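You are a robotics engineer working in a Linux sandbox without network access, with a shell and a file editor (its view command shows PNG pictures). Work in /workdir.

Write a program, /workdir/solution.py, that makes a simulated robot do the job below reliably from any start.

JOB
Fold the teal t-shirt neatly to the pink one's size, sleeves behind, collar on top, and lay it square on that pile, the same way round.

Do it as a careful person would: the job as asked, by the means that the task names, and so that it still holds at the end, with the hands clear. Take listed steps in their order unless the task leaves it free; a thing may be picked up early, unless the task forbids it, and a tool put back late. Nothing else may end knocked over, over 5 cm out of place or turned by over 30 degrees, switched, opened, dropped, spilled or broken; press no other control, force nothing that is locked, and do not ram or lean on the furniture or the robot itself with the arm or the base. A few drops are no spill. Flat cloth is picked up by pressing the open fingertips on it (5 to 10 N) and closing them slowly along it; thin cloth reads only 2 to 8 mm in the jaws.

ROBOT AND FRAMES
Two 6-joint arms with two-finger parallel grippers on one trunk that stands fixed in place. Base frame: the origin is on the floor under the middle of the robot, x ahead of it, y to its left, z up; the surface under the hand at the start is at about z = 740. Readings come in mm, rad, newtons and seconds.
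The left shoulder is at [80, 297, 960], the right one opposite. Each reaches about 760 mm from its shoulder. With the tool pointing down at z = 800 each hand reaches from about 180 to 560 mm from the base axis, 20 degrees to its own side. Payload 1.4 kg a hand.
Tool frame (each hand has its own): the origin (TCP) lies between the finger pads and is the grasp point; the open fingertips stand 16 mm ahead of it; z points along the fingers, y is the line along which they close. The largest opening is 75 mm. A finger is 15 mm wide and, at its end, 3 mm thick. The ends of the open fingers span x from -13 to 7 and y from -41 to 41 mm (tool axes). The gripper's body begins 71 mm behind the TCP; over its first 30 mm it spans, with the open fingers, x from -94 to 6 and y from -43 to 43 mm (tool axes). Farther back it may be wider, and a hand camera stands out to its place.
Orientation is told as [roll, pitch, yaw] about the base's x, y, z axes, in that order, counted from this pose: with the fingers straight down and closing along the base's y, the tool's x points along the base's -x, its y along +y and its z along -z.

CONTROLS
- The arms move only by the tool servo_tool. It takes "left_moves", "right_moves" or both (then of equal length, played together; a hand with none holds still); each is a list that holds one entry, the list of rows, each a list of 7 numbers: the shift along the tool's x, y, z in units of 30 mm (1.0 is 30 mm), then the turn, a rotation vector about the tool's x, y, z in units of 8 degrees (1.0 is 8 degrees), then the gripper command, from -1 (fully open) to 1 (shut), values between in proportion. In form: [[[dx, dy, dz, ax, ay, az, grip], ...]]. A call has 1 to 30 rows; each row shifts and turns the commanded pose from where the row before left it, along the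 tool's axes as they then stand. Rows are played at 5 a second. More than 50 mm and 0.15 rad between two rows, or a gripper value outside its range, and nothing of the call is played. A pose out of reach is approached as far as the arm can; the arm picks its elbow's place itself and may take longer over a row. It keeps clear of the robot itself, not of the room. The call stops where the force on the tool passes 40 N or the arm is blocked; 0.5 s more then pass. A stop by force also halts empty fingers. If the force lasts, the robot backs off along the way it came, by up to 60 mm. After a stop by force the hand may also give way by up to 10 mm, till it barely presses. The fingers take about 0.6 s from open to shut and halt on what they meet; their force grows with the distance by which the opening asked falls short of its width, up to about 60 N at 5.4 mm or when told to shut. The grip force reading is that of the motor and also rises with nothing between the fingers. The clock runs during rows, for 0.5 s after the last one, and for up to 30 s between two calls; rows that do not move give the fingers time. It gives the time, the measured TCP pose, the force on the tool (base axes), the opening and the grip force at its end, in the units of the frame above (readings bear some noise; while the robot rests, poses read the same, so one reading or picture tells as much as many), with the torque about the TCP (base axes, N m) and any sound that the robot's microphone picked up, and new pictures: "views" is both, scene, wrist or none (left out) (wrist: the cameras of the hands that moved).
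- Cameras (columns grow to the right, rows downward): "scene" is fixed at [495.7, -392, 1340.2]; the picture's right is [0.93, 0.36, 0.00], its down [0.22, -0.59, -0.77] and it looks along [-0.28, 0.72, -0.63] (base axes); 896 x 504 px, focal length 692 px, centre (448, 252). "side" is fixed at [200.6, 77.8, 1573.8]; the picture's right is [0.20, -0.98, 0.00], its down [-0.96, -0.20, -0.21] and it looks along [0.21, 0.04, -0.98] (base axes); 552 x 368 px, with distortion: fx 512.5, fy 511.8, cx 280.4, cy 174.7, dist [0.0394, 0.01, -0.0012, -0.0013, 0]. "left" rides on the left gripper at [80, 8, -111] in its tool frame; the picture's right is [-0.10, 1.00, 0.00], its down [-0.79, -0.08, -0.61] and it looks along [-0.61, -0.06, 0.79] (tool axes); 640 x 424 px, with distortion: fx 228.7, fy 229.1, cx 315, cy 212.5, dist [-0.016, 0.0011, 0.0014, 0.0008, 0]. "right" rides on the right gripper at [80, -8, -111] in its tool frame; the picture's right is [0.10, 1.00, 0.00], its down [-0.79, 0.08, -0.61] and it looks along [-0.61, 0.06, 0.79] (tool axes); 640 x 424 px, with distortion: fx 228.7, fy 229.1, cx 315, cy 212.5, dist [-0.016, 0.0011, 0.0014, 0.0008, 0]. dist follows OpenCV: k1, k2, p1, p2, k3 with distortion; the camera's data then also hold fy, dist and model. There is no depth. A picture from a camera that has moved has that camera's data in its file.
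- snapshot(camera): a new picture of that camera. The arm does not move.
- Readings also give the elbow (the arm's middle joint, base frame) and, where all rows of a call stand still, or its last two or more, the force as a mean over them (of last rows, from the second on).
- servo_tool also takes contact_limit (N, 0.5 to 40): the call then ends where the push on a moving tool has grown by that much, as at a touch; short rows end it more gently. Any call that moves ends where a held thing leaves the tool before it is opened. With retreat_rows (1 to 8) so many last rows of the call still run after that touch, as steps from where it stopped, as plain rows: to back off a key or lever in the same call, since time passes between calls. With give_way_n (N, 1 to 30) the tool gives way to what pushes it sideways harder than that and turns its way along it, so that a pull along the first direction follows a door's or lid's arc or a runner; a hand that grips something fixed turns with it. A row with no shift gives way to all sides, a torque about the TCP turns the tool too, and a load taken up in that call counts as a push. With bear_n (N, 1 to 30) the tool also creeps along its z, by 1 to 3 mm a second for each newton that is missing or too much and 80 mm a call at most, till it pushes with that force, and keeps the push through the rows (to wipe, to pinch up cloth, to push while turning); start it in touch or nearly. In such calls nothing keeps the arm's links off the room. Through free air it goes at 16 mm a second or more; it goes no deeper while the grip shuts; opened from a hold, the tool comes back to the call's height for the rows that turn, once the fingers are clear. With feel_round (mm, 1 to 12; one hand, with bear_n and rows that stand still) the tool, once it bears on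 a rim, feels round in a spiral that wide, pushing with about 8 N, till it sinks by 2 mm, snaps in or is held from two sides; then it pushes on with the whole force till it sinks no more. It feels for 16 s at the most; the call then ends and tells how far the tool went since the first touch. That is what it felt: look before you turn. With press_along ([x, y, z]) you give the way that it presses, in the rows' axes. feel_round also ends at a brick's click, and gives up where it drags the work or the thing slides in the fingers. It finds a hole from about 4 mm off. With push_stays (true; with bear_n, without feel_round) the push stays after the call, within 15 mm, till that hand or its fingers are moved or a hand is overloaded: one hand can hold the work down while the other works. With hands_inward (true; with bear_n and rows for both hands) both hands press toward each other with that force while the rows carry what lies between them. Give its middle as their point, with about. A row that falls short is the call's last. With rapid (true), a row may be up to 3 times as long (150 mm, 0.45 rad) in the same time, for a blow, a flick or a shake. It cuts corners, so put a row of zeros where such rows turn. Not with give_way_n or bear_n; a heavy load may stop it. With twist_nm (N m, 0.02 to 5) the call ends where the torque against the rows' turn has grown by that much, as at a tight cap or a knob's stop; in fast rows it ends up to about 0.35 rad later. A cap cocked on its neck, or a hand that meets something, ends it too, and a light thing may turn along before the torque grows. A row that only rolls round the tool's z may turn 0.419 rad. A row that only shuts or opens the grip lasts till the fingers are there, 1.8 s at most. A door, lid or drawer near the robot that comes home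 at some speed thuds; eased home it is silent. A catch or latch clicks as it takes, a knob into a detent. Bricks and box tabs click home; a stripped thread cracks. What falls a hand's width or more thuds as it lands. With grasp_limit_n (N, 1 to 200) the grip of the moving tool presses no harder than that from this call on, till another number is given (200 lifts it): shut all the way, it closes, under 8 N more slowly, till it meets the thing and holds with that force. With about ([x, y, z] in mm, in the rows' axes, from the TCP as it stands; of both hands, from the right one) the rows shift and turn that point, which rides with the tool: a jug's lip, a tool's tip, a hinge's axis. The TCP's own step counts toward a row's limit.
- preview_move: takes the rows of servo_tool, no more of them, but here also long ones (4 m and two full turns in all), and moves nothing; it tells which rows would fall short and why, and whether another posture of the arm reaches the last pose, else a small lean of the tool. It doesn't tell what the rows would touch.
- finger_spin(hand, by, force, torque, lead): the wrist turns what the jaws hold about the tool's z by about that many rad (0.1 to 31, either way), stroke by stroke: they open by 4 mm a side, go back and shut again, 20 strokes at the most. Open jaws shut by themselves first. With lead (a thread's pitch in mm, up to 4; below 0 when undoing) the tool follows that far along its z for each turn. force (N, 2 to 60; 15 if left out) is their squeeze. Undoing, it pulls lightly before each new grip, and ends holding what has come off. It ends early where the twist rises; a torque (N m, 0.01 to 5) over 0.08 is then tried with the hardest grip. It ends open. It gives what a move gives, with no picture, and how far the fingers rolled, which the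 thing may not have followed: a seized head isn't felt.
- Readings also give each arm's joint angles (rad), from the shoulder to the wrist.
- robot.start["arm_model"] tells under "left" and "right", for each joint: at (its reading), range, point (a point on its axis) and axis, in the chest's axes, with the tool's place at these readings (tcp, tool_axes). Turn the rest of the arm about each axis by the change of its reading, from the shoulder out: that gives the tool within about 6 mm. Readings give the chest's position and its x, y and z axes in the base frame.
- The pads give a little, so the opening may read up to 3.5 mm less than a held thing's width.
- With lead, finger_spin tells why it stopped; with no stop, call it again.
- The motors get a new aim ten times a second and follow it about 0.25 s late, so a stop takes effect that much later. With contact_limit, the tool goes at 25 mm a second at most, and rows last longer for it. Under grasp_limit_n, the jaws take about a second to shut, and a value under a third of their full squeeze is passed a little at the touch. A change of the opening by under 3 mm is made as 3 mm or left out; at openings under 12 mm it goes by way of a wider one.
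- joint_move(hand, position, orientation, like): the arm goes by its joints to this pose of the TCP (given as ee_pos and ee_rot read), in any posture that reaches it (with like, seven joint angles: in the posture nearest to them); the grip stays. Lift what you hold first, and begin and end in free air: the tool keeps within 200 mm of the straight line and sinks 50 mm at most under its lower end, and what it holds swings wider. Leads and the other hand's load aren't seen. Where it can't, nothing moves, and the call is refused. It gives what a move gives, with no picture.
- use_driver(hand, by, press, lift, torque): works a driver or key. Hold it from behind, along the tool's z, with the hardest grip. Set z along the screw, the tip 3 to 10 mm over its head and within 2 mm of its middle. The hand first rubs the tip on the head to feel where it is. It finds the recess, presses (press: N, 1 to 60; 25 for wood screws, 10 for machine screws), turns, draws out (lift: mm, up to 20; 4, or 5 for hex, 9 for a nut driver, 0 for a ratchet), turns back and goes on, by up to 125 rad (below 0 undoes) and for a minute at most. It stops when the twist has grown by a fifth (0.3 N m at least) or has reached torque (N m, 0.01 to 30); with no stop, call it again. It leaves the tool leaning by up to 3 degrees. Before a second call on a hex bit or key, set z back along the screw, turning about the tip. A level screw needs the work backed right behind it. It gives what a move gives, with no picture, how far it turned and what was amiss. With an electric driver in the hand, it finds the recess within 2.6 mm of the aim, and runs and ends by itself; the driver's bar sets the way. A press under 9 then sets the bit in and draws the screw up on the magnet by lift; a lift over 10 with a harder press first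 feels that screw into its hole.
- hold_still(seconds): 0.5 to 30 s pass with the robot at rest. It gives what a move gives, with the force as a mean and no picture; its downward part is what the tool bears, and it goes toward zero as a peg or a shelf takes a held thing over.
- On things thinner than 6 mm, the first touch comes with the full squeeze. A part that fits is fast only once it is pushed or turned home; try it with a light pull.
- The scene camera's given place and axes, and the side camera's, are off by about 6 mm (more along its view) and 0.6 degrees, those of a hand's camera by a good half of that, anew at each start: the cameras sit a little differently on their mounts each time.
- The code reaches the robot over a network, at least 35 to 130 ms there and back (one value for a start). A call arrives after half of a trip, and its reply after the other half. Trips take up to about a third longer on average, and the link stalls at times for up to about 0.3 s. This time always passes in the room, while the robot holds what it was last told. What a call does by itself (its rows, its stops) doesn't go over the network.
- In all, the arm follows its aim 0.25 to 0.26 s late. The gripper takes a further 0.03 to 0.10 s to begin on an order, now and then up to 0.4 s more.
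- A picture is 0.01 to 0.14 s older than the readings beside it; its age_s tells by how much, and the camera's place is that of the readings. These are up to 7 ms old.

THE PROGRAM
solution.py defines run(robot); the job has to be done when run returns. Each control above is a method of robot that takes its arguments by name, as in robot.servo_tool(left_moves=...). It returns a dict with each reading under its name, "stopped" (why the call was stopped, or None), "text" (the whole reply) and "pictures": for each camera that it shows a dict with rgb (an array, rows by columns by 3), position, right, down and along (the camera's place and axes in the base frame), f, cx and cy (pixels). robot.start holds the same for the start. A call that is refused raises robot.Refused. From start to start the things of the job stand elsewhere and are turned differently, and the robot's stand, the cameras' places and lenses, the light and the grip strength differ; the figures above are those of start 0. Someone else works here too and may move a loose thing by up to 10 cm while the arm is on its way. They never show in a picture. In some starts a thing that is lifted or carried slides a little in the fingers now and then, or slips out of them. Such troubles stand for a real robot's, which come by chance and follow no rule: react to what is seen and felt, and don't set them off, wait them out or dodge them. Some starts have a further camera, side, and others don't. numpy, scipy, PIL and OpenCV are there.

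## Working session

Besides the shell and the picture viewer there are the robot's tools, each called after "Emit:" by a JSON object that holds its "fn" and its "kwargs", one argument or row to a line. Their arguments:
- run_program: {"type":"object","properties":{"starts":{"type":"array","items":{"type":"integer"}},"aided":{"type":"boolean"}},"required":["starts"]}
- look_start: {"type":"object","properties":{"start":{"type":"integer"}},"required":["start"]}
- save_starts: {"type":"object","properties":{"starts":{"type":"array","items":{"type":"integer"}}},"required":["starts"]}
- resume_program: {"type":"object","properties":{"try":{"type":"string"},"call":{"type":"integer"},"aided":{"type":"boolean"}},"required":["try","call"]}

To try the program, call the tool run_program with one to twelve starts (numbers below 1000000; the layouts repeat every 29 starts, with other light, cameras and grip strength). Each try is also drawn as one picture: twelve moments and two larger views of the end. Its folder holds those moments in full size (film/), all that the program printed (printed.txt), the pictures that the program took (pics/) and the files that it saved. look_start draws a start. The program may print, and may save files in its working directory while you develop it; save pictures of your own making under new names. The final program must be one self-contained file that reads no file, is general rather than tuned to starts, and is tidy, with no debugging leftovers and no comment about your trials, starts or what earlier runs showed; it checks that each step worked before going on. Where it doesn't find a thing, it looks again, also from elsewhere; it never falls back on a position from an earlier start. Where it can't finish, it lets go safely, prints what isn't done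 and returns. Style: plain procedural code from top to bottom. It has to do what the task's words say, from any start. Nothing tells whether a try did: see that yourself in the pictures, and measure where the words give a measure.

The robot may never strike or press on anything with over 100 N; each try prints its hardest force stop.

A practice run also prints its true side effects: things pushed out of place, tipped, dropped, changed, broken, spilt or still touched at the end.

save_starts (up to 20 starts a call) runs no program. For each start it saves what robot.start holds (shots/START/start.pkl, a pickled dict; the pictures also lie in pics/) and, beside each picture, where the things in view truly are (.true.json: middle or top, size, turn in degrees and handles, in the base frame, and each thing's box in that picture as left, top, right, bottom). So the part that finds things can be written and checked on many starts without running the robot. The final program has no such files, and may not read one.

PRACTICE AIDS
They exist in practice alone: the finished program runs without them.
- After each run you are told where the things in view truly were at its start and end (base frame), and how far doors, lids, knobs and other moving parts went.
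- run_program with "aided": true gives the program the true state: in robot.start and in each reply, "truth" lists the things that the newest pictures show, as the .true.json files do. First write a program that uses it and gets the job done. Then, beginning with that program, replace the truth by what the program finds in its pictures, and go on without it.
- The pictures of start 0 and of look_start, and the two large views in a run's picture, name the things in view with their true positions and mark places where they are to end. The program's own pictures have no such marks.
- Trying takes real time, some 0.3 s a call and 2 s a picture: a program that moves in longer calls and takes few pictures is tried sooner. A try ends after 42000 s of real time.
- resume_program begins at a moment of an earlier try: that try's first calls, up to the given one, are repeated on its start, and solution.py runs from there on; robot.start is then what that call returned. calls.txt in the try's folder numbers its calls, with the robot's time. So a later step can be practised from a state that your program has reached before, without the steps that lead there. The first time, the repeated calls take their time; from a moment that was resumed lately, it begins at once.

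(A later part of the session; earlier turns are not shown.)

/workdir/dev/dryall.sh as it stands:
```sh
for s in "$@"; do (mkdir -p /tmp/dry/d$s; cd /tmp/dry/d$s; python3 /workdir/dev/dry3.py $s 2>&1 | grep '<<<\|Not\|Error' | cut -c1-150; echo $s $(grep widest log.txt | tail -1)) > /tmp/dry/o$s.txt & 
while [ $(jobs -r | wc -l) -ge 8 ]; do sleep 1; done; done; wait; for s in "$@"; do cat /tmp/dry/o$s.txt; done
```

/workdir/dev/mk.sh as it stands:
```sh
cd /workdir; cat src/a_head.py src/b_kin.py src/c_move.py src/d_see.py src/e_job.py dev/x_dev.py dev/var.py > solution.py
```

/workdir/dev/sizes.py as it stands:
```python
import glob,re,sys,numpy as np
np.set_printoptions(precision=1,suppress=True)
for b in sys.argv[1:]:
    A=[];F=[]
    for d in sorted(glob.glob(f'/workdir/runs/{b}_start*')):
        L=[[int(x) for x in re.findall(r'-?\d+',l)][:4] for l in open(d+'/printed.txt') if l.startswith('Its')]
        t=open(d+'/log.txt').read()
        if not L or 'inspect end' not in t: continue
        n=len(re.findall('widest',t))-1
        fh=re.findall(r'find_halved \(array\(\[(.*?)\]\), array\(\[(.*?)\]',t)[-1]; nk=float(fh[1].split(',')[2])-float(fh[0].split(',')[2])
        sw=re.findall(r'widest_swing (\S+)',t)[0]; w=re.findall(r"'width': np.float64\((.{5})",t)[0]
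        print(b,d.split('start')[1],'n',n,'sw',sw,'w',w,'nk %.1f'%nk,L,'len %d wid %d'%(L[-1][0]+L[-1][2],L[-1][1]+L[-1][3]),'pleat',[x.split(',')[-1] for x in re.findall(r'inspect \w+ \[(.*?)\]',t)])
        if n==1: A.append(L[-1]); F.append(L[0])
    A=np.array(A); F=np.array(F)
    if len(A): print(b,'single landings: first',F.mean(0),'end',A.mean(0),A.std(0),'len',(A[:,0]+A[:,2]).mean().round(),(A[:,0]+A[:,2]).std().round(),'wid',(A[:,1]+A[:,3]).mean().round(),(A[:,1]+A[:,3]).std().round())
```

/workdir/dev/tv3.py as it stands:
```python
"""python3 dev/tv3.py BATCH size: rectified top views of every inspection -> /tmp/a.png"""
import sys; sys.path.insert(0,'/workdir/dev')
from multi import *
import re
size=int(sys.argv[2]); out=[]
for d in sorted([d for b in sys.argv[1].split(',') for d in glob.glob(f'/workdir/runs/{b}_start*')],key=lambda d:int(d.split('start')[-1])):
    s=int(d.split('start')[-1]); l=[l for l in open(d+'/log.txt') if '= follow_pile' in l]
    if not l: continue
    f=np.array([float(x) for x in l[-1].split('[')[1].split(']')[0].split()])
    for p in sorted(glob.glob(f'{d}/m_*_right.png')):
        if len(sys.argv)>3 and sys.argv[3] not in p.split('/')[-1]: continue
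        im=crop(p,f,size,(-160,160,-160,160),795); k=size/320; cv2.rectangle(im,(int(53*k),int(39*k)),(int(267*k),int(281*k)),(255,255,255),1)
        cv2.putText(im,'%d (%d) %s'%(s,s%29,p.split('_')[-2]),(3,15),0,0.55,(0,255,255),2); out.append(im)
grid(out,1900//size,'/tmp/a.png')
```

```bash
cd /workdir; bash dev/mk.sh; time bash dev/dryall.sh 12 27 2 | cut -c1-140; ls runs | tail -20; nproc
```

```text
12 = widest_swing -87.0 [-30, -30, -30, -30, -30, -26, -28, 0, 0] draw (0,) trim [0.1 0. 0. ]
27 = widest_swing -87.0 [-20, -24, -26, -24, -16, 10, 8, 0, 0] draw (0,) trim [1.3 0. 0. ]
2 = widest_swing -79.0 [-30, -30, -30, -30, -30, -6, -8, 0, 0] draw (0,) trim [0.5 0. 0. ]
035_start160
035_start162
035_start163
035_start181
036_start151
037_start151
038_start151
039_start151
040_start182
040_start193
040_start194
040_start196
040_start197
040_start198
040_start200
040_start201
040_start204
040_start205
040_start209
040_start215
2
real	0m15.699s
user	0m28.064s
sys	0m1.574s
```

Emit:
{"fn": "run_program", "kwargs": {
  "starts": [251,254,255,259,234,240,233,245,252,258,238,244]
}}

```text
start 251: the program ran to its end; ended at 211 s after 130 calls; force stops 0; side effects: none; picture: runs/041_start251/film.png
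truly, at the start (base frame, mm): teal t-shirt middle [447.0, 95.0, 742.0], its own corners (two of the hem, then the upper outer ends) [[187.0, 277.0, 742.0], [187.0, -87.0, 743.0], [574.0, -179.0, 743.0], [574.0, 369.0, 743.0]], the middle of its top edge [671.0, 95.0, 742.0], 100% lying open; folded pink t-shirt middle [335.0, -276.0, 771.0], turned -100.0 degrees; folded grey t-shirt middle [333.0, -279.0, 750.0], turned -102.0 degrees; white card box inner wall middle [313.0, -488.0, 741.0], turned to 0.0 degrees (shut 90.0, open 0.0)
truly, at the end (base frame, mm): teal t-shirt middle [333.0, -269.0, 795.0], its own corners (two of the hem, then the upper outer ends) [[430.0, -247.0, 783.0], [451.0, -322.0, 783.0], [384.0, -213.0, 782.0], [333.0, -285.0, 798.0]], the middle of its top edge [445.0, -303.0, 787.0], 26% lying open; folded pink t-shirt middle [335.0, -276.0, 771.0], turned -100.0 degrees; folded grey t-shirt middle [333.0, -279.0, 750.0], turned -102.0 degrees
truly, parts that move: white card box inner wall turns from 90 (shut) to 0 (open) degrees: 0 at the start, 0 to 0 on the way, 0 at the end; white card box wall top turns from 90 (shut) to 0 (open) degrees: 0 at the start, 0 to 0 on the way, 0 at the end; white card box front wall turns from 90 (shut) to 0 (open) degrees: -0 at the start, -0 to -0 on the way, -0 at the end; white card box left front ear turns from 90 (shut) to 0 (open) degrees: 0 at the start, 0 to 0 on the way, 0 at the end; white card box left side turns from 90 (shut) to 0 (open) degrees: 0 at the start, 0 to 0 on the way, 0 at the end; white card box left back ear turns from 90 (shut) to 0 (open) degrees: 0 at the start, 0 to 0 on the way, 0 at the end; white card box back wall turns from 90 (shut) to 0 (open) degrees: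 -0 at the start, -0 to -0 on the way, -0 at the end; white card box right front ear turns from 90 (shut) to 0 (open) degrees: 0 at the start, 0 to 0 on the way, 0 at the end
Its far, left, near and right edges lie 18, -6, 0 and -6 mm beyond those of the pink shirt.
Its far, left, near and right edges lie 14, -2, -3 and -1 mm beyond those of the pink shirt.
Done: the teal t-shirt lies folded on the pile.

start 254: the program ran to its end; ended at 224 s after 124 calls; force stops 0; side effects: none; picture: runs/041_start254/film.png
truly, at the start (base frame, mm): teal t-shirt middle [483.0, 137.0, 742.0], its own corners (two of the hem, then the upper outer ends) [[241.0, 342.0, 742.0], [208.0, -21.0, 743.0], [585.0, -148.0, 742.0], [634.0, 399.0, 742.0]], the middle of its top edge [706.0, 117.0, 742.0], 100% lying open; folded pink t-shirt middle [335.0, -330.0, 771.0], turned -81.0 degrees; folded grey t-shirt middle [335.0, -321.0, 750.0], turned -84.0 degrees
truly, at the end (base frame, mm): teal t-shirt middle [332.0, -337.0, 794.0], its own corners (two of the hem, then the upper outer ends) [[420.0, -248.0, 783.0], [438.0, -332.0, 783.0], [316.0, -297.0, 782.0], [376.0, -343.0, 787.0]], the middle of its top edge [444.0, -307.0, 788.0], 28% lying open; folded pink t-shirt middle [335.0, -330.0, 771.0], turned -81.0 degrees; folded grey t-shirt middle [335.0, -321.0, 750.0], turned -84.0 degrees
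truly, parts that move: white card box inner wall turns from 90 (shut) to 0 (open) degrees: 0 at the start, 0 to 0 on the way, 0 at the end; white card box wall top turns from 90 (shut) to 0 (open) degrees: 0 at the start, 0 to 0 on the way, 0 at the end; white card box front wall turns from 90 (shut) to 0 (open) degrees: -0 at the start, -0 to -0 on the way, -0 at the end; white card box left front ear turns from 90 (shut) to 0 (open) degrees: 0 at the start, 0 to 0 on the way, 0 at the end; white card box left side turns from 90 (shut) to 0 (open) degrees: 0 at the start, 0 to 0 on the way, 0 at the end; white card box left back ear turns from 90 (shut) to 0 (open) degrees: 0 at the start, 0 to 0 on the way, 0 at the end; white card box back wall turns from 90 (shut) to 0 (open) degrees: -0 at the start, -0 to -0 on the way, -0 at the end; white card box right front ear turns from 90 (shut) to 0 (open) degrees: 0 at the start, 0 to 0 on the way, 0 at the end
Its far, left, near and right edges lie 6, -1, -5 and 6 mm beyond those of the pink shirt.
Its far, left, near and right edges lie 11, -4, -2 and 15 mm beyond those of the pink shirt.
Its far, left, near and right edges lie 13, -3, -1 and 17 mm beyond those of the pink shirt.
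Done: the teal t-shirt lies folded on the pile.

start 255: the program ran to its end; ended at 173 s after 103 calls; force stops 0; side effects: none; picture: runs/041_start255/film.png
truly, at the start (base frame, mm): teal t-shirt middle [473.0, 119.0, 742.0], its own corners (two of the hem, then the upper outer ends) [[213.0, 301.0, 742.0], [214.0, -64.0, 743.0], [600.0, -155.0, 743.0], [599.0, 394.0, 743.0]], the middle of its top edge [697.0, 119.0, 742.0], 100% lying open; folded pink t-shirt middle [420.0, -299.0, 771.0], turned -87.0 degrees; folded grey t-shirt middle [419.0, -294.0, 750.0], turned -89.0 degrees
truly, at the end (base frame, mm): teal t-shirt middle [408.0, -298.0, 793.0], its own corners (two of the hem, then the upper outer ends) [[517.0, -224.0, 783.0], [529.0, -306.0, 783.0], [411.0, -240.0, 782.0], [452.0, -303.0, 788.0]], the middle of its top edge [525.0, -302.0, 795.0], 28% lying open; folded pink t-shirt middle [420.0, -299.0, 771.0], turned -87.0 degrees; folded grey t-shirt middle [419.0, -294.0, 750.0], turned -89.0 degrees
truly, parts that move: white card box right front ear turns from 90 (shut) to 0 (open) degrees: 0 at the start, 0 to 0 on the way, 0 at the end; white card box inner wall turns from 90 (shut) to 0 (open) degrees: 0 at the start, 0 to 0 on the way, 0 at the end; white card box wall top turns from 90 (shut) to 0 (open) degrees: 0 at the start, 0 to 0 on the way, 0 at the end; white card box front wall turns from 90 (shut) to 0 (open) degrees: -0 at the start, -0 to -0 on the way, -0 at the end; white card box right side turns from 90 (shut) to 0 (open) degrees: 0 at the start, 0 to 0 on the way, 0 at the end; white card box left front ear turns from 90 (shut) to 0 (open) degrees: 0 at the start, 0 to 0 on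 the way, 0 at the end; white card box left side turns from 90 (shut) to 0 (open) degrees: 0 at the start, 0 to 0 on the way, 0 at the end; white card box back wall turns from 90 (shut) to 0 (open) degrees: -0 at the start, -0 to -0 on the way, -0 at the end
Its far, left, near and right edges lie 4, 4, 4 and -3 mm beyond those of the pink shirt.
Its far, left, near and right edges lie 2, 6, 5 and -2 mm beyond those of the pink shirt.
Done: the teal t-shirt lies folded on the pile.

start 259: the program ran to its end; ended at 219 s after 125 calls; force stops 0; side effects: none; picture: runs/041_start259/film.png
truly, at the start (base frame, mm): teal t-shirt middle [545.0, 167.0, 742.0], its own corners (two of the hem, then the upper outer ends) [[285.0, 349.0, 742.0], [285.0, -15.0, 743.0], [672.0, -108.0, 742.0], [672.0, 441.0, 743.0]], the middle of its top edge [769.0, 167.0, 742.0], 100% lying open; folded pink t-shirt middle [463.0, -305.0, 771.0], turned -89.0 degrees; folded grey t-shirt middle [460.0, -301.0, 750.0], turned -92.0 degrees
truly, at the end (base frame, mm): teal t-shirt middle [451.0, -312.0, 792.0], its own corners (two of the hem, then the upper outer ends) [[563.0, -244.0, 783.0], [540.0, -332.0, 783.0], [446.0, -285.0, 782.0], [511.0, -297.0, 783.0]], the middle of its top edge [573.0, -303.0, 787.0], 29% lying open; folded pink t-shirt middle [463.0, -305.0, 771.0], turned -89.0 degrees; folded grey t-shirt middle [460.0, -301.0, 750.0], turned -92.0 degrees
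truly, parts that move: white card box right front ear turns from 90 (shut) to 0 (open) degrees: 0 at the start, 0 to 0 on the way, 0 at the end; white card box inner wall turns from 90 (shut) to 0 (open) degrees: 0 at the start, 0 to 0 on the way, 0 at the end; white card box wall top turns from 90 (shut) to 0 (open) degrees: 0 at the start, 0 to 0 on the way, 0 at the end; white card box right side turns from 90 (shut) to 0 (open) degrees: 0 at the start, 0 to 0 on the way, 0 at the end; white card box front wall turns from 90 (shut) to 0 (open) degrees: -0 at the start, -0 to -0 on the way, -0 at the end; white card box right back ear turns from 90 (shut) to 0 (open) degrees: 0 at the start, 0 to 0 on the way, 0 at the end; white card box left front ear turns from 90 (shut) to 0 (open) degrees: 0 at the start, 0 to 0 on the way, 0 at the end; white card box back wall turns from 90 (shut) to 0 (open) degrees: -0 at the start, -0 to -0 on the way, -0 at the end
Its far, left, near and right edges lie 7, -1, 5 and 11 mm beyond those of the pink shirt.
Its far, left, near and right edges lie 5, -1, 6 and 21 mm beyond those of the pink shirt.
Its far, left, near and right edges lie 5, 0, 3 and 21 mm beyond those of the pink shirt.
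Done: the teal t-shirt lies folded on the pile.

start 234: the program ran to its end; ended at 191 s after 105 calls; force stops 0; side effects: none; picture: runs/041_start234/film.png
truly, at the start (base frame, mm): teal t-shirt middle [475.0, 139.0, 742.0], its own corners (two of the hem, then the upper outer ends) [[227.0, 337.0, 742.0], [205.0, -27.0, 743.0], [585.0, -142.0, 743.0], [618.0, 405.0, 743.0]], the middle of its top edge [699.0, 125.0, 742.0], 100% lying open; folded pink t-shirt middle [348.0, -340.0, 771.0], turned -86.0 degrees; folded grey t-shirt middle [348.0, -334.0, 750.0], turned -88.0 degrees
truly, at the end (base frame, mm): teal t-shirt middle [347.0, -333.0, 794.0], its own corners (two of the hem, then the upper outer ends) [[442.0, -281.0, 783.0], [462.0, -348.0, 783.0], [367.0, -274.0, 782.0], [383.0, -316.0, 792.0]], the middle of its top edge [466.0, -323.0, 794.0], 28% lying open; folded pink t-shirt middle [348.0, -340.0, 771.0], turned -86.0 degrees; folded grey t-shirt middle [348.0, -334.0, 750.0], turned -88.0 degrees
truly, parts that move: white card box inner wall turns from 90 (shut) to 0 (open) degrees: 0 at the start, 0 to 0 on the way, 0 at the end; white card box wall top turns from 90 (shut) to 0 (open) degrees: 0 at the start, 0 to 0 on the way, 0 at the end; white card box front wall turns from 90 (shut) to 0 (open) degrees: -0 at the start, -0 to -0 on the way, -0 at the end; white card box left front ear turns from 90 (shut) to 0 (open) degrees: 0 at the start, 0 to 0 on the way, 0 at the end; white card box left side turns from 90 (shut) to 0 (open) degrees: 0 at the start, 0 to 0 on the way, 0 at the end; white card box back wall turns from 90 (shut) to 0 (open) degrees: -0 at the start, -0 to -0 on the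 way, -0 at the end; white card box left back ear turns from 90 (shut) to 0 (open) degrees: 0 at the start, 0 to 0 on the way, 0 at the end; white card box right front ear turns from 90 (shut) to 0 (open) degrees: 0 at the start, 0 to 0 on the way, 0 at the end
Its far, left, near and right edges lie 17, 0, -1 and -7 mm beyond those of the pink shirt.
Its far, left, near and right edges lie 15, 2, -1 and -6 mm beyond those of the pink shirt.
Done: the teal t-shirt lies folded on the pile.

start 240: the program ran to its end; ended at 180 s after 103 calls; force stops 0; side effects: none; picture: runs/041_start240/film.png
truly, at the start (base frame, mm): teal t-shirt middle [506.0, 202.0, 742.0], its own corners (two of the hem, then the upper outer ends) [[248.0, 387.0, 742.0], [245.0, 22.0, 743.0], [630.0, -74.0, 743.0], [635.0, 475.0, 743.0]], the middle of its top edge [730.0, 200.0, 742.0], 100% lying open; folded pink t-shirt middle [404.0, -269.0, 771.0], turned -92.0 degrees; folded grey t-shirt middle [401.0, -268.0, 750.0], turned -94.0 degrees
truly, at the end (base frame, mm): teal t-shirt middle [396.0, -262.0, 794.0], its own corners (two of the hem, then the upper outer ends) [[506.0, -213.0, 783.0], [498.0, -293.0, 783.0], [412.0, -213.0, 782.0], [436.0, -281.0, 789.0]], the middle of its top edge [515.0, -273.0, 787.0], 28% lying open; folded pink t-shirt middle [404.0, -269.0, 771.0], turned -92.0 degrees; folded grey t-shirt middle [401.0, -268.0, 750.0], turned -94.0 degrees; white card box inner wall middle [363.0, -438.0, 741.0], turned to 0.0 degrees (shut 90.0, open 0.0)
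truly, parts that move: white card box inner wall turns from 90 (shut) to 0 (open) degrees: 0 at the start, 0 to 0 on the way, 0 at the end; white card box right front ear turns from 90 (shut) to 0 (open) degrees: 0 at the start, 0 to 0 on the way, 0 at the end; white card box wall top turns from 90 (shut) to 0 (open) degrees: 0 at the start, 0 to 0 on the way, 0 at the end; white card box front wall turns from 90 (shut) to 0 (open) degrees: -0 at the start, -0 to -0 on the way, -0 at the end; white card box right side turns from 90 (shut) to 0 (open) degrees: 0 at the start, 0 to 0 on the way, 0 at the end; white card box left front ear turns from 90 (shut) to 0 (open) degrees: 0 at the start, 0 to 0 on the way, 0 at the end; white card box left side turns from 90 (shut) to 0 (open) degrees: 0 at the start, 0 to 0 on the way, 0 at the end; white card box back wall turns from 90 (shut) to 0 (open) degrees: -0 at the start, -0 to -0 on the way, -0 at the end
Its far, left, near and right edges lie 7, 2, 11 and -8 mm beyond those of the pink shirt.
Its far, left, near and right edges lie 7, 6, 9 and -6 mm beyond those of the pink shirt.
Done: the teal t-shirt lies folded on the pile.

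start 233: the program ran to its end; ended at 265 s after 146 calls; force stops 0; side effects: none; picture: runs/041_start233/film.png
truly, at the start (base frame, mm): teal t-shirt middle [432.0, 127.0, 742.0], its own corners (two of the hem, then the upper outer ends) [[169.0, 304.0, 742.0], [176.0, -61.0, 743.0], [564.0, -145.0, 743.0], [553.0, 404.0, 743.0]], the middle of its top edge [656.0, 132.0, 742.0], 100% lying open; folded pink t-shirt middle [324.0, -346.0, 771.0], turned -90.0 degrees; folded grey t-shirt middle [321.0, -343.0, 750.0], turned -92.0 degrees
truly, at the end (base frame, mm): teal t-shirt middle [314.0, -343.0, 793.0], its own corners (two of the hem, then the upper outer ends) [[408.0, -252.0, 783.0], [436.0, -359.0, 783.0], [296.0, -300.0, 782.0], [378.0, -316.0, 782.0]], the middle of its top edge [429.0, -343.0, 797.0], 28% lying open; folded pink t-shirt middle [324.0, -346.0, 771.0], turned -90.0 degrees; folded grey t-shirt middle [321.0, -343.0, 750.0], turned -92.0 degrees
truly, parts that move: white card box inner wall turns from 90 (shut) to 0 (open) degrees: 0 at the start, 0 to 0 on the way, 0 at the end; white card box wall top turns from 90 (shut) to 0 (open) degrees: 0 at the start, 0 to 0 on the way, 0 at the end; white card box front wall turns from 90 (shut) to 0 (open) degrees: -0 at the start, -0 to -0 on the way, -0 at the end; white card box left front ear turns from 90 (shut) to 0 (open) degrees: 0 at the start, 0 to 0 on the way, 0 at the end; white card box left side turns from 90 (shut) to 0 (open) degrees: 0 at the start, 0 to 0 on the way, 0 at the end; white card box back wall turns from 90 (shut) to 0 (open) degrees: -0 at the start, -0 to -0 on the way, -0 at the end; white card box left back ear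 turns from 90 (shut) to 0 (open) degrees: 0 at the start, 0 to 0 on the way, 0 at the end; white card box right front ear turns from 90 (shut) to 0 (open) degrees: 0 at the start, 0 to 0 on the way, 0 at the end
Its far, left, near and right edges lie 13, 5, 0 and 8 mm beyond those of the pink shirt.
Its far, left, near and right edges lie 9, -1, 0 and 7 mm beyond those of the pink shirt.
Its far, left, near and right edges lie 7, 8, 2 and 4 mm beyond those of the pink shirt.
Its far, left, near and right edges lie 7, 7, 3 and 10 mm beyond those of the pink shirt.
Done: the teal t-shirt lies folded on the pile.

start 245: the program ran to its end; ended at 179 s after 103 calls; force stops 0; side effects: none; picture: runs/041_start245/film.png
truly, at the start (base frame, mm): teal t-shirt middle [473.0, 185.0, 742.0], its own corners (two of the hem, then the upper outer ends) [[210.0, 363.0, 742.0], [217.0, -2.0, 743.0], [605.0, -87.0, 743.0], [595.0, 461.0, 743.0]], the middle of its top edge [697.0, 189.0, 742.0], 100% lying open; folded pink t-shirt middle [500.0, -288.0, 771.0], turned -84.0 degrees; folded grey t-shirt middle [500.0, -281.0, 750.0], turned -86.0 degrees; white card box inner wall middle [363.0, -438.0, 741.0], turned to 0.0 degrees (shut 90.0, open 0.0)
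truly, at the end (base frame, mm): teal t-shirt middle [487.0, -285.0, 792.0], its own corners (two of the hem, then the upper outer ends) [[602.0, -209.0, 783.0], [572.0, -261.0, 783.0], [498.0, -229.0, 782.0], [525.0, -300.0, 792.0]], the middle of its top edge [607.0, -272.0, 787.0], 28% lying open; folded pink t-shirt middle [500.0, -288.0, 771.0], turned -84.0 degrees; folded grey t-shirt middle [500.0, -281.0, 750.0], turned -86.0 degrees; white card box inner wall middle [363.0, -438.0, 741.0], turned to 0.0 degrees (shut 90.0, open 0.0)
truly, parts that move: white card box inner wall turns from 90 (shut) to 0 (open) degrees: 0 at the start, 0 to 0 on the way, 0 at the end; white card box right front ear turns from 90 (shut) to 0 (open) degrees: 0 at the start, 0 to 0 on the way, 0 at the end; white card box wall top turns from 90 (shut) to 0 (open) degrees: 0 at the start, 0 to 0 on the way, 0 at the end; white card box front wall turns from 90 (shut) to 0 (open) degrees: -0 at the start, -0 to -0 on the way, -0 at the end; white card box right side turns from 90 (shut) to 0 (open) degrees: 0 at the start, 0 to 0 on the way, 0 at the end; white card box left front ear turns from 90 (shut) to 0 (open) degrees: 0 at the start, 0 to 0 on the way, 0 at the end; white card box right back ear turns from 90 (shut) to 0 (open) degrees: 0 at the start, 0 to 0 on the way, 0 at the end; white card box left side turns from 90 (shut) to 0 (open) degrees: 0 at the start, 0 to 0 on the way, 0 at the end
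Its far, left, near and right edges lie 12, -5, 3 and 0 mm beyond those of the pink shirt.
Its far, left, near and right edges lie 11, 0, 4 and 1 mm beyond those of the pink shirt.
Not done: it has a pleat.

start 252: the program ran to its end; ended at 189 s after 104 calls; force stops 0; side effects: none; picture: runs/041_start252/film.png
truly, at the start (base frame, mm): teal t-shirt middle [487.0, 140.0, 742.0], its own corners (two of the hem, then the upper outer ends) [[233.0, 330.0, 742.0], [222.0, -35.0, 743.0], [606.0, -139.0, 743.0], [622.0, 410.0, 743.0]], the middle of its top edge [711.0, 133.0, 742.0], 100% lying open; folded pink t-shirt middle [441.0, -340.0, 771.0], turned -86.0 degrees; folded grey t-shirt middle [440.0, -334.0, 750.0], turned -89.0 degrees
truly, at the end (base frame, mm): teal t-shirt middle [430.0, -341.0, 793.0], its own corners (two of the hem, then the upper outer ends) [[534.0, -248.0, 783.0], [534.0, -330.0, 783.0], [423.0, -300.0, 782.0], [469.0, -327.0, 782.0]], the middle of its top edge [543.0, -319.0, 789.0], 29% lying open; folded pink t-shirt middle [441.0, -340.0, 771.0], turned -86.0 degrees; folded grey t-shirt middle [440.0, -334.0, 750.0], turned -89.0 degrees
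truly, parts that move: white card box inner wall turns from 90 (shut) to 0 (open) degrees: 0 at the start, 0 to 0 on the way, 0 at the end; white card box wall top turns from 90 (shut) to 0 (open) degrees: 0 at the start, 0 to 0 on the way, 0 at the end; white card box front wall turns from 90 (shut) to 0 (open) degrees: -0 at the start, -0 to -0 on the way, -0 at the end; white card box left front ear turns from 90 (shut) to 0 (open) degrees: 0 at the start, 0 to 0 on the way, 0 at the end; white card box left side turns from 90 (shut) to 0 (open) degrees: 0 at the start, 0 to 0 on the way, 0 at the end; white card box back wall turns from 90 (shut) to 0 (open) degrees: -0 at the start, -0 to -0 on the way, -0 at the end; white card box left back ear turns from 90 (shut) to 0 (open) degrees: 0 at the start, 0 to 0 on the way, 0 at the end; white card box right front ear turns from 90 (shut) to 0 (open) degrees: 0 at the start, 0 to 0 on the way, 0 at the end
Its far, left, near and right edges lie 7, 3, 6 and 8 mm beyond those of the pink shirt.
Its far, left, near and right edges lie 7, 4, 5 and 13 mm beyond those of the pink shirt.
Not done: it has a pleat.

start 258: the program ran to its end; ended at 177 s after 103 calls; force stops 0; side effects: none; picture: runs/041_start258/film.png
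truly, at the start (base frame, mm): teal t-shirt middle [447.0, 95.0, 742.0], its own corners (two of the hem, then the upper outer ends) [[187.0, 277.0, 742.0], [187.0, -87.0, 743.0], [574.0, -180.0, 743.0], [574.0, 369.0, 743.0]], the middle of its top edge [671.0, 95.0, 742.0], 100% lying open; folded pink t-shirt middle [360.0, -336.0, 771.0], turned -76.0 degrees; folded grey t-shirt middle [359.0, -327.0, 750.0], turned -79.0 degrees
truly, at the end (base frame, mm): teal t-shirt middle [353.0, -338.0, 792.0], its own corners (two of the hem, then the upper outer ends) [[438.0, -240.0, 783.0], [480.0, -337.0, 783.0], [347.0, -299.0, 782.0], [399.0, -323.0, 784.0]], the middle of its top edge [466.0, -308.0, 789.0], 30% lying open; folded pink t-shirt middle [360.0, -336.0, 771.0], turned -76.0 degrees; folded grey t-shirt middle [359.0, -326.0, 750.0], turned -79.0 degrees
truly, parts that move: white card box inner wall turns from 90 (shut) to 0 (open) degrees: 0 at the start, 0 to 0 on the way, 0 at the end; white card box wall top turns from 90 (shut) to 0 (open) degrees: 0 at the start, 0 to 0 on the way, 0 at the end; white card box right front ear turns from 90 (shut) to 0 (open) degrees: 0 at the start, 0 to 0 on the way, 0 at the end; white card box front wall turns from 90 (shut) to 0 (open) degrees: -0 at the start, -0 to -0 on the way, -0 at the end; white card box left front ear turns from 90 (shut) to 0 (open) degrees: 0 at the start, 0 to 0 on the way, 0 at the end; white card box right side turns from 90 (shut) to 0 (open) degrees: 0 at the start, 0 to 0 on the way, 0 at the end; white card box left side turns from 90 (shut) to 0 (open) degrees: 0 at the start, 0 to 0 on the way, 0 at the end; white card box right back ear turns from 90 (shut) to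 0 (open) degrees: 0 at the start, 0 to 0 on the way, 0 at the end
Its far, left, near and right edges lie 6, 1, 1 and 5 mm beyond those of the pink shirt.
Its far, left, near and right edges lie 7, 6, 2 and 8 mm beyond those of the pink shirt.
Done: the teal t-shirt lies folded on the pile.

start 238: the program ran to its end; ended at 272 s after 145 calls; force stops 0; side effects: none; picture: runs/041_start238/film.png
truly, at the start (base frame, mm): teal t-shirt middle [450.0, 137.0, 742.0], its own corners (two of the hem, then the upper outer ends) [[205.0, 338.0, 742.0], [178.0, -26.0, 743.0], [556.0, -146.0, 743.0], [597.0, 401.0, 743.0]], the middle of its top edge [673.0, 121.0, 742.0], 100% lying open; folded pink t-shirt middle [360.0, -296.0, 771.0], turned -100.0 degrees; folded grey t-shirt middle [358.0, -299.0, 750.0], turned -102.0 degrees
truly, at the end (base frame, mm): teal t-shirt middle [347.0, -300.0, 792.0], its own corners (two of the hem, then the upper outer ends) [[472.0, -242.0, 783.0], [450.0, -315.0, 783.0], [323.0, -263.0, 782.0], [406.0, -292.0, 788.0]], the middle of its top edge [465.0, -310.0, 791.0], 29% lying open; folded pink t-shirt middle [360.0, -295.0, 771.0], turned -100.0 degrees; folded grey t-shirt middle [358.0, -299.0, 750.0], turned -102.0 degrees
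truly, parts that move: white card box inner wall turns from 90 (shut) to 0 (open) degrees: 0 at the start, 0 to 0 on the way, 0 at the end; white card box wall top turns from 90 (shut) to 0 (open) degrees: 0 at the start, 0 to 0 on the way, 0 at the end; white card box front wall turns from 90 (shut) to 0 (open) degrees: -0 at the start, -0 to -0 on the way, -0 at the end; white card box left front ear turns from 90 (shut) to 0 (open) degrees: 0 at the start, 0 to 0 on the way, 0 at the end; white card box left side turns from 90 (shut) to 0 (open) degrees: 0 at the start, 0 to 0 on the way, 0 at the end; white card box back wall turns from 90 (shut) to 0 (open) degrees: -0 at the start, -0 to -0 on the way, -0 at the end; white card box left back ear turns from 90 (shut) to 0 (open) degrees: 0 at the start, 0 to 0 on the way, 0 at the end; white card box right front ear turns from 90 (shut) to 0 (open) degrees: 0 at the start, 0 to 0 on the way, 0 at the end
Its far, left, near and right edges lie 1, 0, 4 and -9 mm beyond those of the pink shirt.
Its far, left, near and right edges lie 4, 4, 0 and 20 mm beyond those of the pink shirt.
Its far, left, near and right edges lie 7, 5, 1 and 15 mm beyond those of the pink shirt.
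Its far, left, near and right edges lie 9, 10, 1 and 17 mm beyond those of the pink shirt.
Done: the teal t-shirt lies folded on the pile.

start 244: the program ran to its end; ended at 172 s after 107 calls; force stops 0; side effects: none; picture: runs/041_start244/film.png
truly, at the start (base frame, mm): teal t-shirt middle [447.0, 95.0, 742.0], its own corners (two of the hem, then the upper outer ends) [[187.0, 277.0, 742.0], [187.0, -87.0, 743.0], [574.0, -179.0, 743.0], [574.0, 369.0, 743.0]], the middle of its top edge [671.0, 95.0, 742.0], 100% lying open; folded pink t-shirt middle [310.0, -289.0, 771.0], turned -90.0 degrees; folded grey t-shirt middle [308.0, -287.0, 750.0], turned -93.0 degrees
truly, at the end (base frame, mm): teal t-shirt middle [304.0, -296.0, 793.0], its own corners (two of the hem, then the upper outer ends) [[414.0, -254.0, 783.0], [430.0, -355.0, 774.0], [329.0, -261.0, 782.0], [336.0, -302.0, 786.0]], the middle of its top edge [417.0, -285.0, 789.0], 29% lying open; folded pink t-shirt middle [310.0, -289.0, 771.0], turned -90.0 degrees; folded grey t-shirt middle [308.0, -287.0, 750.0], turned -93.0 degrees
truly, parts that move: white card box inner wall turns from 90 (shut) to 0 (open) degrees: 0 at the start, 0 to 0 on the way, 0 at the end; white card box wall top turns from 90 (shut) to 0 (open) degrees: 0 at the start, 0 to 0 on the way, 0 at the end; white card box front wall turns from 90 (shut) to 0 (open) degrees: -0 at the start, -0 to -0 on the way, -0 at the end; white card box left front ear turns from 90 (shut) to 0 (open) degrees: 0 at the start, 0 to 0 on the way, 0 at the end; white card box left side turns from 90 (shut) to 0 (open) degrees: 0 at the start, 0 to 0 on the way, 0 at the end; white card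 box left back ear turns from 90 (shut) to 0 (open) degrees: 0 at the start, 0 to 0 on the way, 0 at the end; white card box back wall turns from 90 (shut) to 0 (open) degrees: -0 at the start, -0 to -0 on the way, -0 at the end; white card box right front ear turns from 90 (shut) to 0 (open) degrees: 0 at the start, 0 to 0 on the way, 0 at the end
Its far, left, near and right edges lie 7, -4, -1 and 9 mm beyond those of the pink shirt.
Its far, left, near and right edges lie 5, -2, 0 and 11 mm beyond those of the pink shirt.
Done: the teal t-shirt lies folded on the pile.
```

```bash
cd /workdir; cp -r src dev/src_041; python3 dev/sizes.py 041; grep -H '= inspect' runs/041_*/log.txt | cut -c1-140; python3 dev/tv3.py 041 376 end
```

```text
041 233 n 3 sw -59.0 w 212.2 nk 4.8 [[13, 5, 0, 8], [9, -1, 0, 7], [7, 8, 2, 4], [7, 7, 3, 10]] len 10 wid 17 pleat [' 1.95', ' 1.04', ' 0.88', ' 0.16']
041 234 n 1 sw -57.0 w 213.3 nk 1.4 [[17, 0, -1, -7], [15, 2, -1, -6]] len 14 wid -4 pleat [' 0.16', ' 0.12']
041 238 n 3 sw -87.0 w 213.0 nk 2.4 [[1, 0, 4, -9], [4, 4, 0, 20], [7, 5, 1, 15], [9, 10, 1, 17]] len 10 wid 27 pleat [' 2.89', ' 4.04', ' 0.13', ' 0.16']
041 240 n 1 sw -87.0 w 212.0 nk 1.6 [[7, 2, 11, -8], [7, 6, 9, -6]] len 16 wid 0 pleat [' 0.7', ' 0.13']
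041 244 n 1 sw -87.0 w 210.2 nk 0.8 [[7, -4, -1, 9], [5, -2, 0, 11]] len 5 wid 9 pleat [' 0.27', ' 0.24']
041 245 n 1 sw -73.0 w 213.8 nk 3.4 [[12, -5, 3, 0], [11, 0, 4, 1]] len 15 wid 1 pleat [' 0.36', ' 1.07']
041 251 n 1 sw -87.0 w 212.1 nk -0.6 [[18, -6, 0, -6], [14, -2, -3, -1]] len 11 wid -3 pleat [' 0.54', ' 0.07']
041 252 n 1 sw -61.0 w 213.1 nk 4.5 [[7, 3, 6, 8], [7, 4, 5, 13]] len 12 wid 17 pleat [' 0.83', ' 1.07']
041 254 n 2 sw -61.0 w 214.1 nk 3.8 [[6, -1, -5, 6], [11, -4, -2, 15], [13, -3, -1, 17]] len 12 wid 14 pleat [' 1.17', ' 0.39', ' 0.36']
041 255 n 1 sw -87.0 w 213.0 nk 1.3 [[4, 4, 4, -3], [2, 6, 5, -2]] len 7 wid 4 pleat [' 0.57', ' 0.23']
041 258 n 1 sw -71.0 w 215.0 nk 1.6 [[6, 1, 1, 5], [7, 6, 2, 8]] len 9 wid 14 pleat [' 0.6', ' 0.27']
041 259 n 2 sw -75.0 w 212.4 nk 2.9 [[7, -1, 5, 11], [5, -1, 6, 21], [5, 0, 3, 21]] len 8 wid 21 pleat [' 1.2', ' 0.17', ' 0.16']
041 single landings: first [ 9.8 -0.6  2.9 -0.2] end [8.5 2.5 2.6 2.2] [4.2 3.3 3.6 7. ] len 11.0 4.0 wid 5.0 7.0
runs/041_start233/log.txt:  = inspect i1 [0.24, 0.53, 0.43, 0.21, 0.04, 1.95] [-4.5  8.7  2.6]
runs/041_start233/log.txt:  = inspect i2 [0.15, 0.37, 0.33, 0.28, 0.04, 1.04] [-4.3  7.8  2.8]
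runs/041_start233/log.txt:  = inspect i3 [0.18, 0.35, 0.41, 0.41, 0.29, 0.88] [ 1.6  4.  -3.4]
runs/041_start233/log.txt:  = inspect end [0.35, 0.41, 0.48, 0.42, 0.32, 0.16] [-2.7 10.1  0.8]
runs/041_start234/log.txt:  = inspect i1 [0.5, 0.7, 0.49, 0.24, 0.09, 0.16] [-7.7 -7.  -9. ]
runs/041_start234/log.txt:  = inspect end [0.3, 0.63, 0.43, 0.24, 0.0, 0.12] [-7.9 -6.4 -8.2]
runs/041_start238/log.txt:  = inspect i1 [0.45, 0.37, 0.21, 0.16, 0.01, 2.89] [  5.  -10.9  -4.2]
runs/041_start238/log.txt:  = inspect i2 [0.56, 0.81, 0.46, 0.51, 0.3, 4.04] [-2.9 20.3 11.4]
runs/041_start238/log.txt:  = inspect i3 [0.18, 0.63, 0.82, 0.89, 0.19, 0.13] [ 1.  14.7 -5. ]
runs/041_start238/log.txt:  = inspect end [0.54, 0.71, 0.69, 0.63, 0.29, 0.16] [-1.5 16.9  1.3]
runs/041_start240/log.txt:  = inspect i1 [0.45, 0.44, 0.33, 0.27, 0.09, 0.7] [ 11. -12.  -3.]
runs/041_start240/log.txt:  = inspect end [0.37, 0.36, 0.33, 0.27, 0.19, 0.13] [  9. -10.  -1.]
runs/041_start244/log.txt:  = inspect i1 [0.12, 0.37, 0.29, 0.2, 0.3, 0.27] [-1.2  7.  13.9]
runs/041_start244/log.txt:  = inspect end [0.29, 0.44, 0.17, 0.09, 0.29, 0.24] [ 0.   9.  15.8]
runs/041_start245/log.txt:  = inspect i1 [0.36, 0.51, 0.52, 0.29, 0.39, 0.36] [3.7 0.3 1.7]
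runs/041_start245/log.txt:  = inspect end [0.41, 0.44, 0.4, 0.26, 0.27, 1.07] [4.2 1.6 0.5]
runs/041_start251/log.txt:  = inspect i1 [0.72, 0.72, 0.68, 0.5, 0.6, 0.54] [-10.5 -16.1  -1.1]
runs/041_start251/log.txt:  = inspect end [0.41, 0.59, 0.44, 0.34, 0.59, 0.07] [-14.  -11.9   3.1]
runs/041_start252/log.txt:  = inspect i1 [0.31, 0.33, 0.46, 0.28, 0.1, 0.83] [ 3.6  8.3 -0.6]
runs/041_start252/log.txt:  = inspect end [0.28, 0.52, 0.55, 0.41, 0.14, 1.07] [ 3.2 13.   1.4]
runs/041_start254/log.txt:  = inspect i1 [0.21, 0.28, 0.26, 0.15, 0.17, 1.17] [-13.    1.5  11.2]
runs/041_start254/log.txt:  = inspect i2 [0.06, 0.62, 0.62, 0.53, 0.17, 0.39] [-6.  15.5  1.8]
runs/041_start254/log.txt:  = inspect end [0.15, 0.7, 0.62, 0.58, 0.08, 0.36] [-10.3  17.5   3.8]
runs/041_start255/log.txt:  = inspect i1 [0.12, 0.2, 0.37, 0.21, 0.33, 0.57] [ 4.3 -3.7 -0.8]
runs/041_start255/log.txt:  = inspect end [0.06, 0.24, 0.36, 0.28, 0.25, 0.23] [ 5.3 -2.2 -0. ]
runs/041_start258/log.txt:  = inspect i1 [0.09, 0.27, 0.31, 0.22, 0.39, 0.6] [1.7 5.1 7.8]
runs/041_start258/log.txt:  = inspect end [0.36, 0.35, 0.3, 0.25, 0.29, 0.27] [1.5 8.1 6.4]
runs/041_start259/log.txt:  = inspect i1 [0.24, 0.47, 0.59, 0.45, 0.38, 1.2] [ 5.6 11.7 -1. ]
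runs/041_start259/log.txt:  = inspect i2 [0.45, 0.86, 0.4, 0.45, 0.27, 0.17] [ 6.1 20.2 13.1]
runs/041_start259/log.txt:  = inspect end [0.59, 0.87, 0.39, 0.43, 0.26, 0.16] [ 3.9 21.7 14.9]
```

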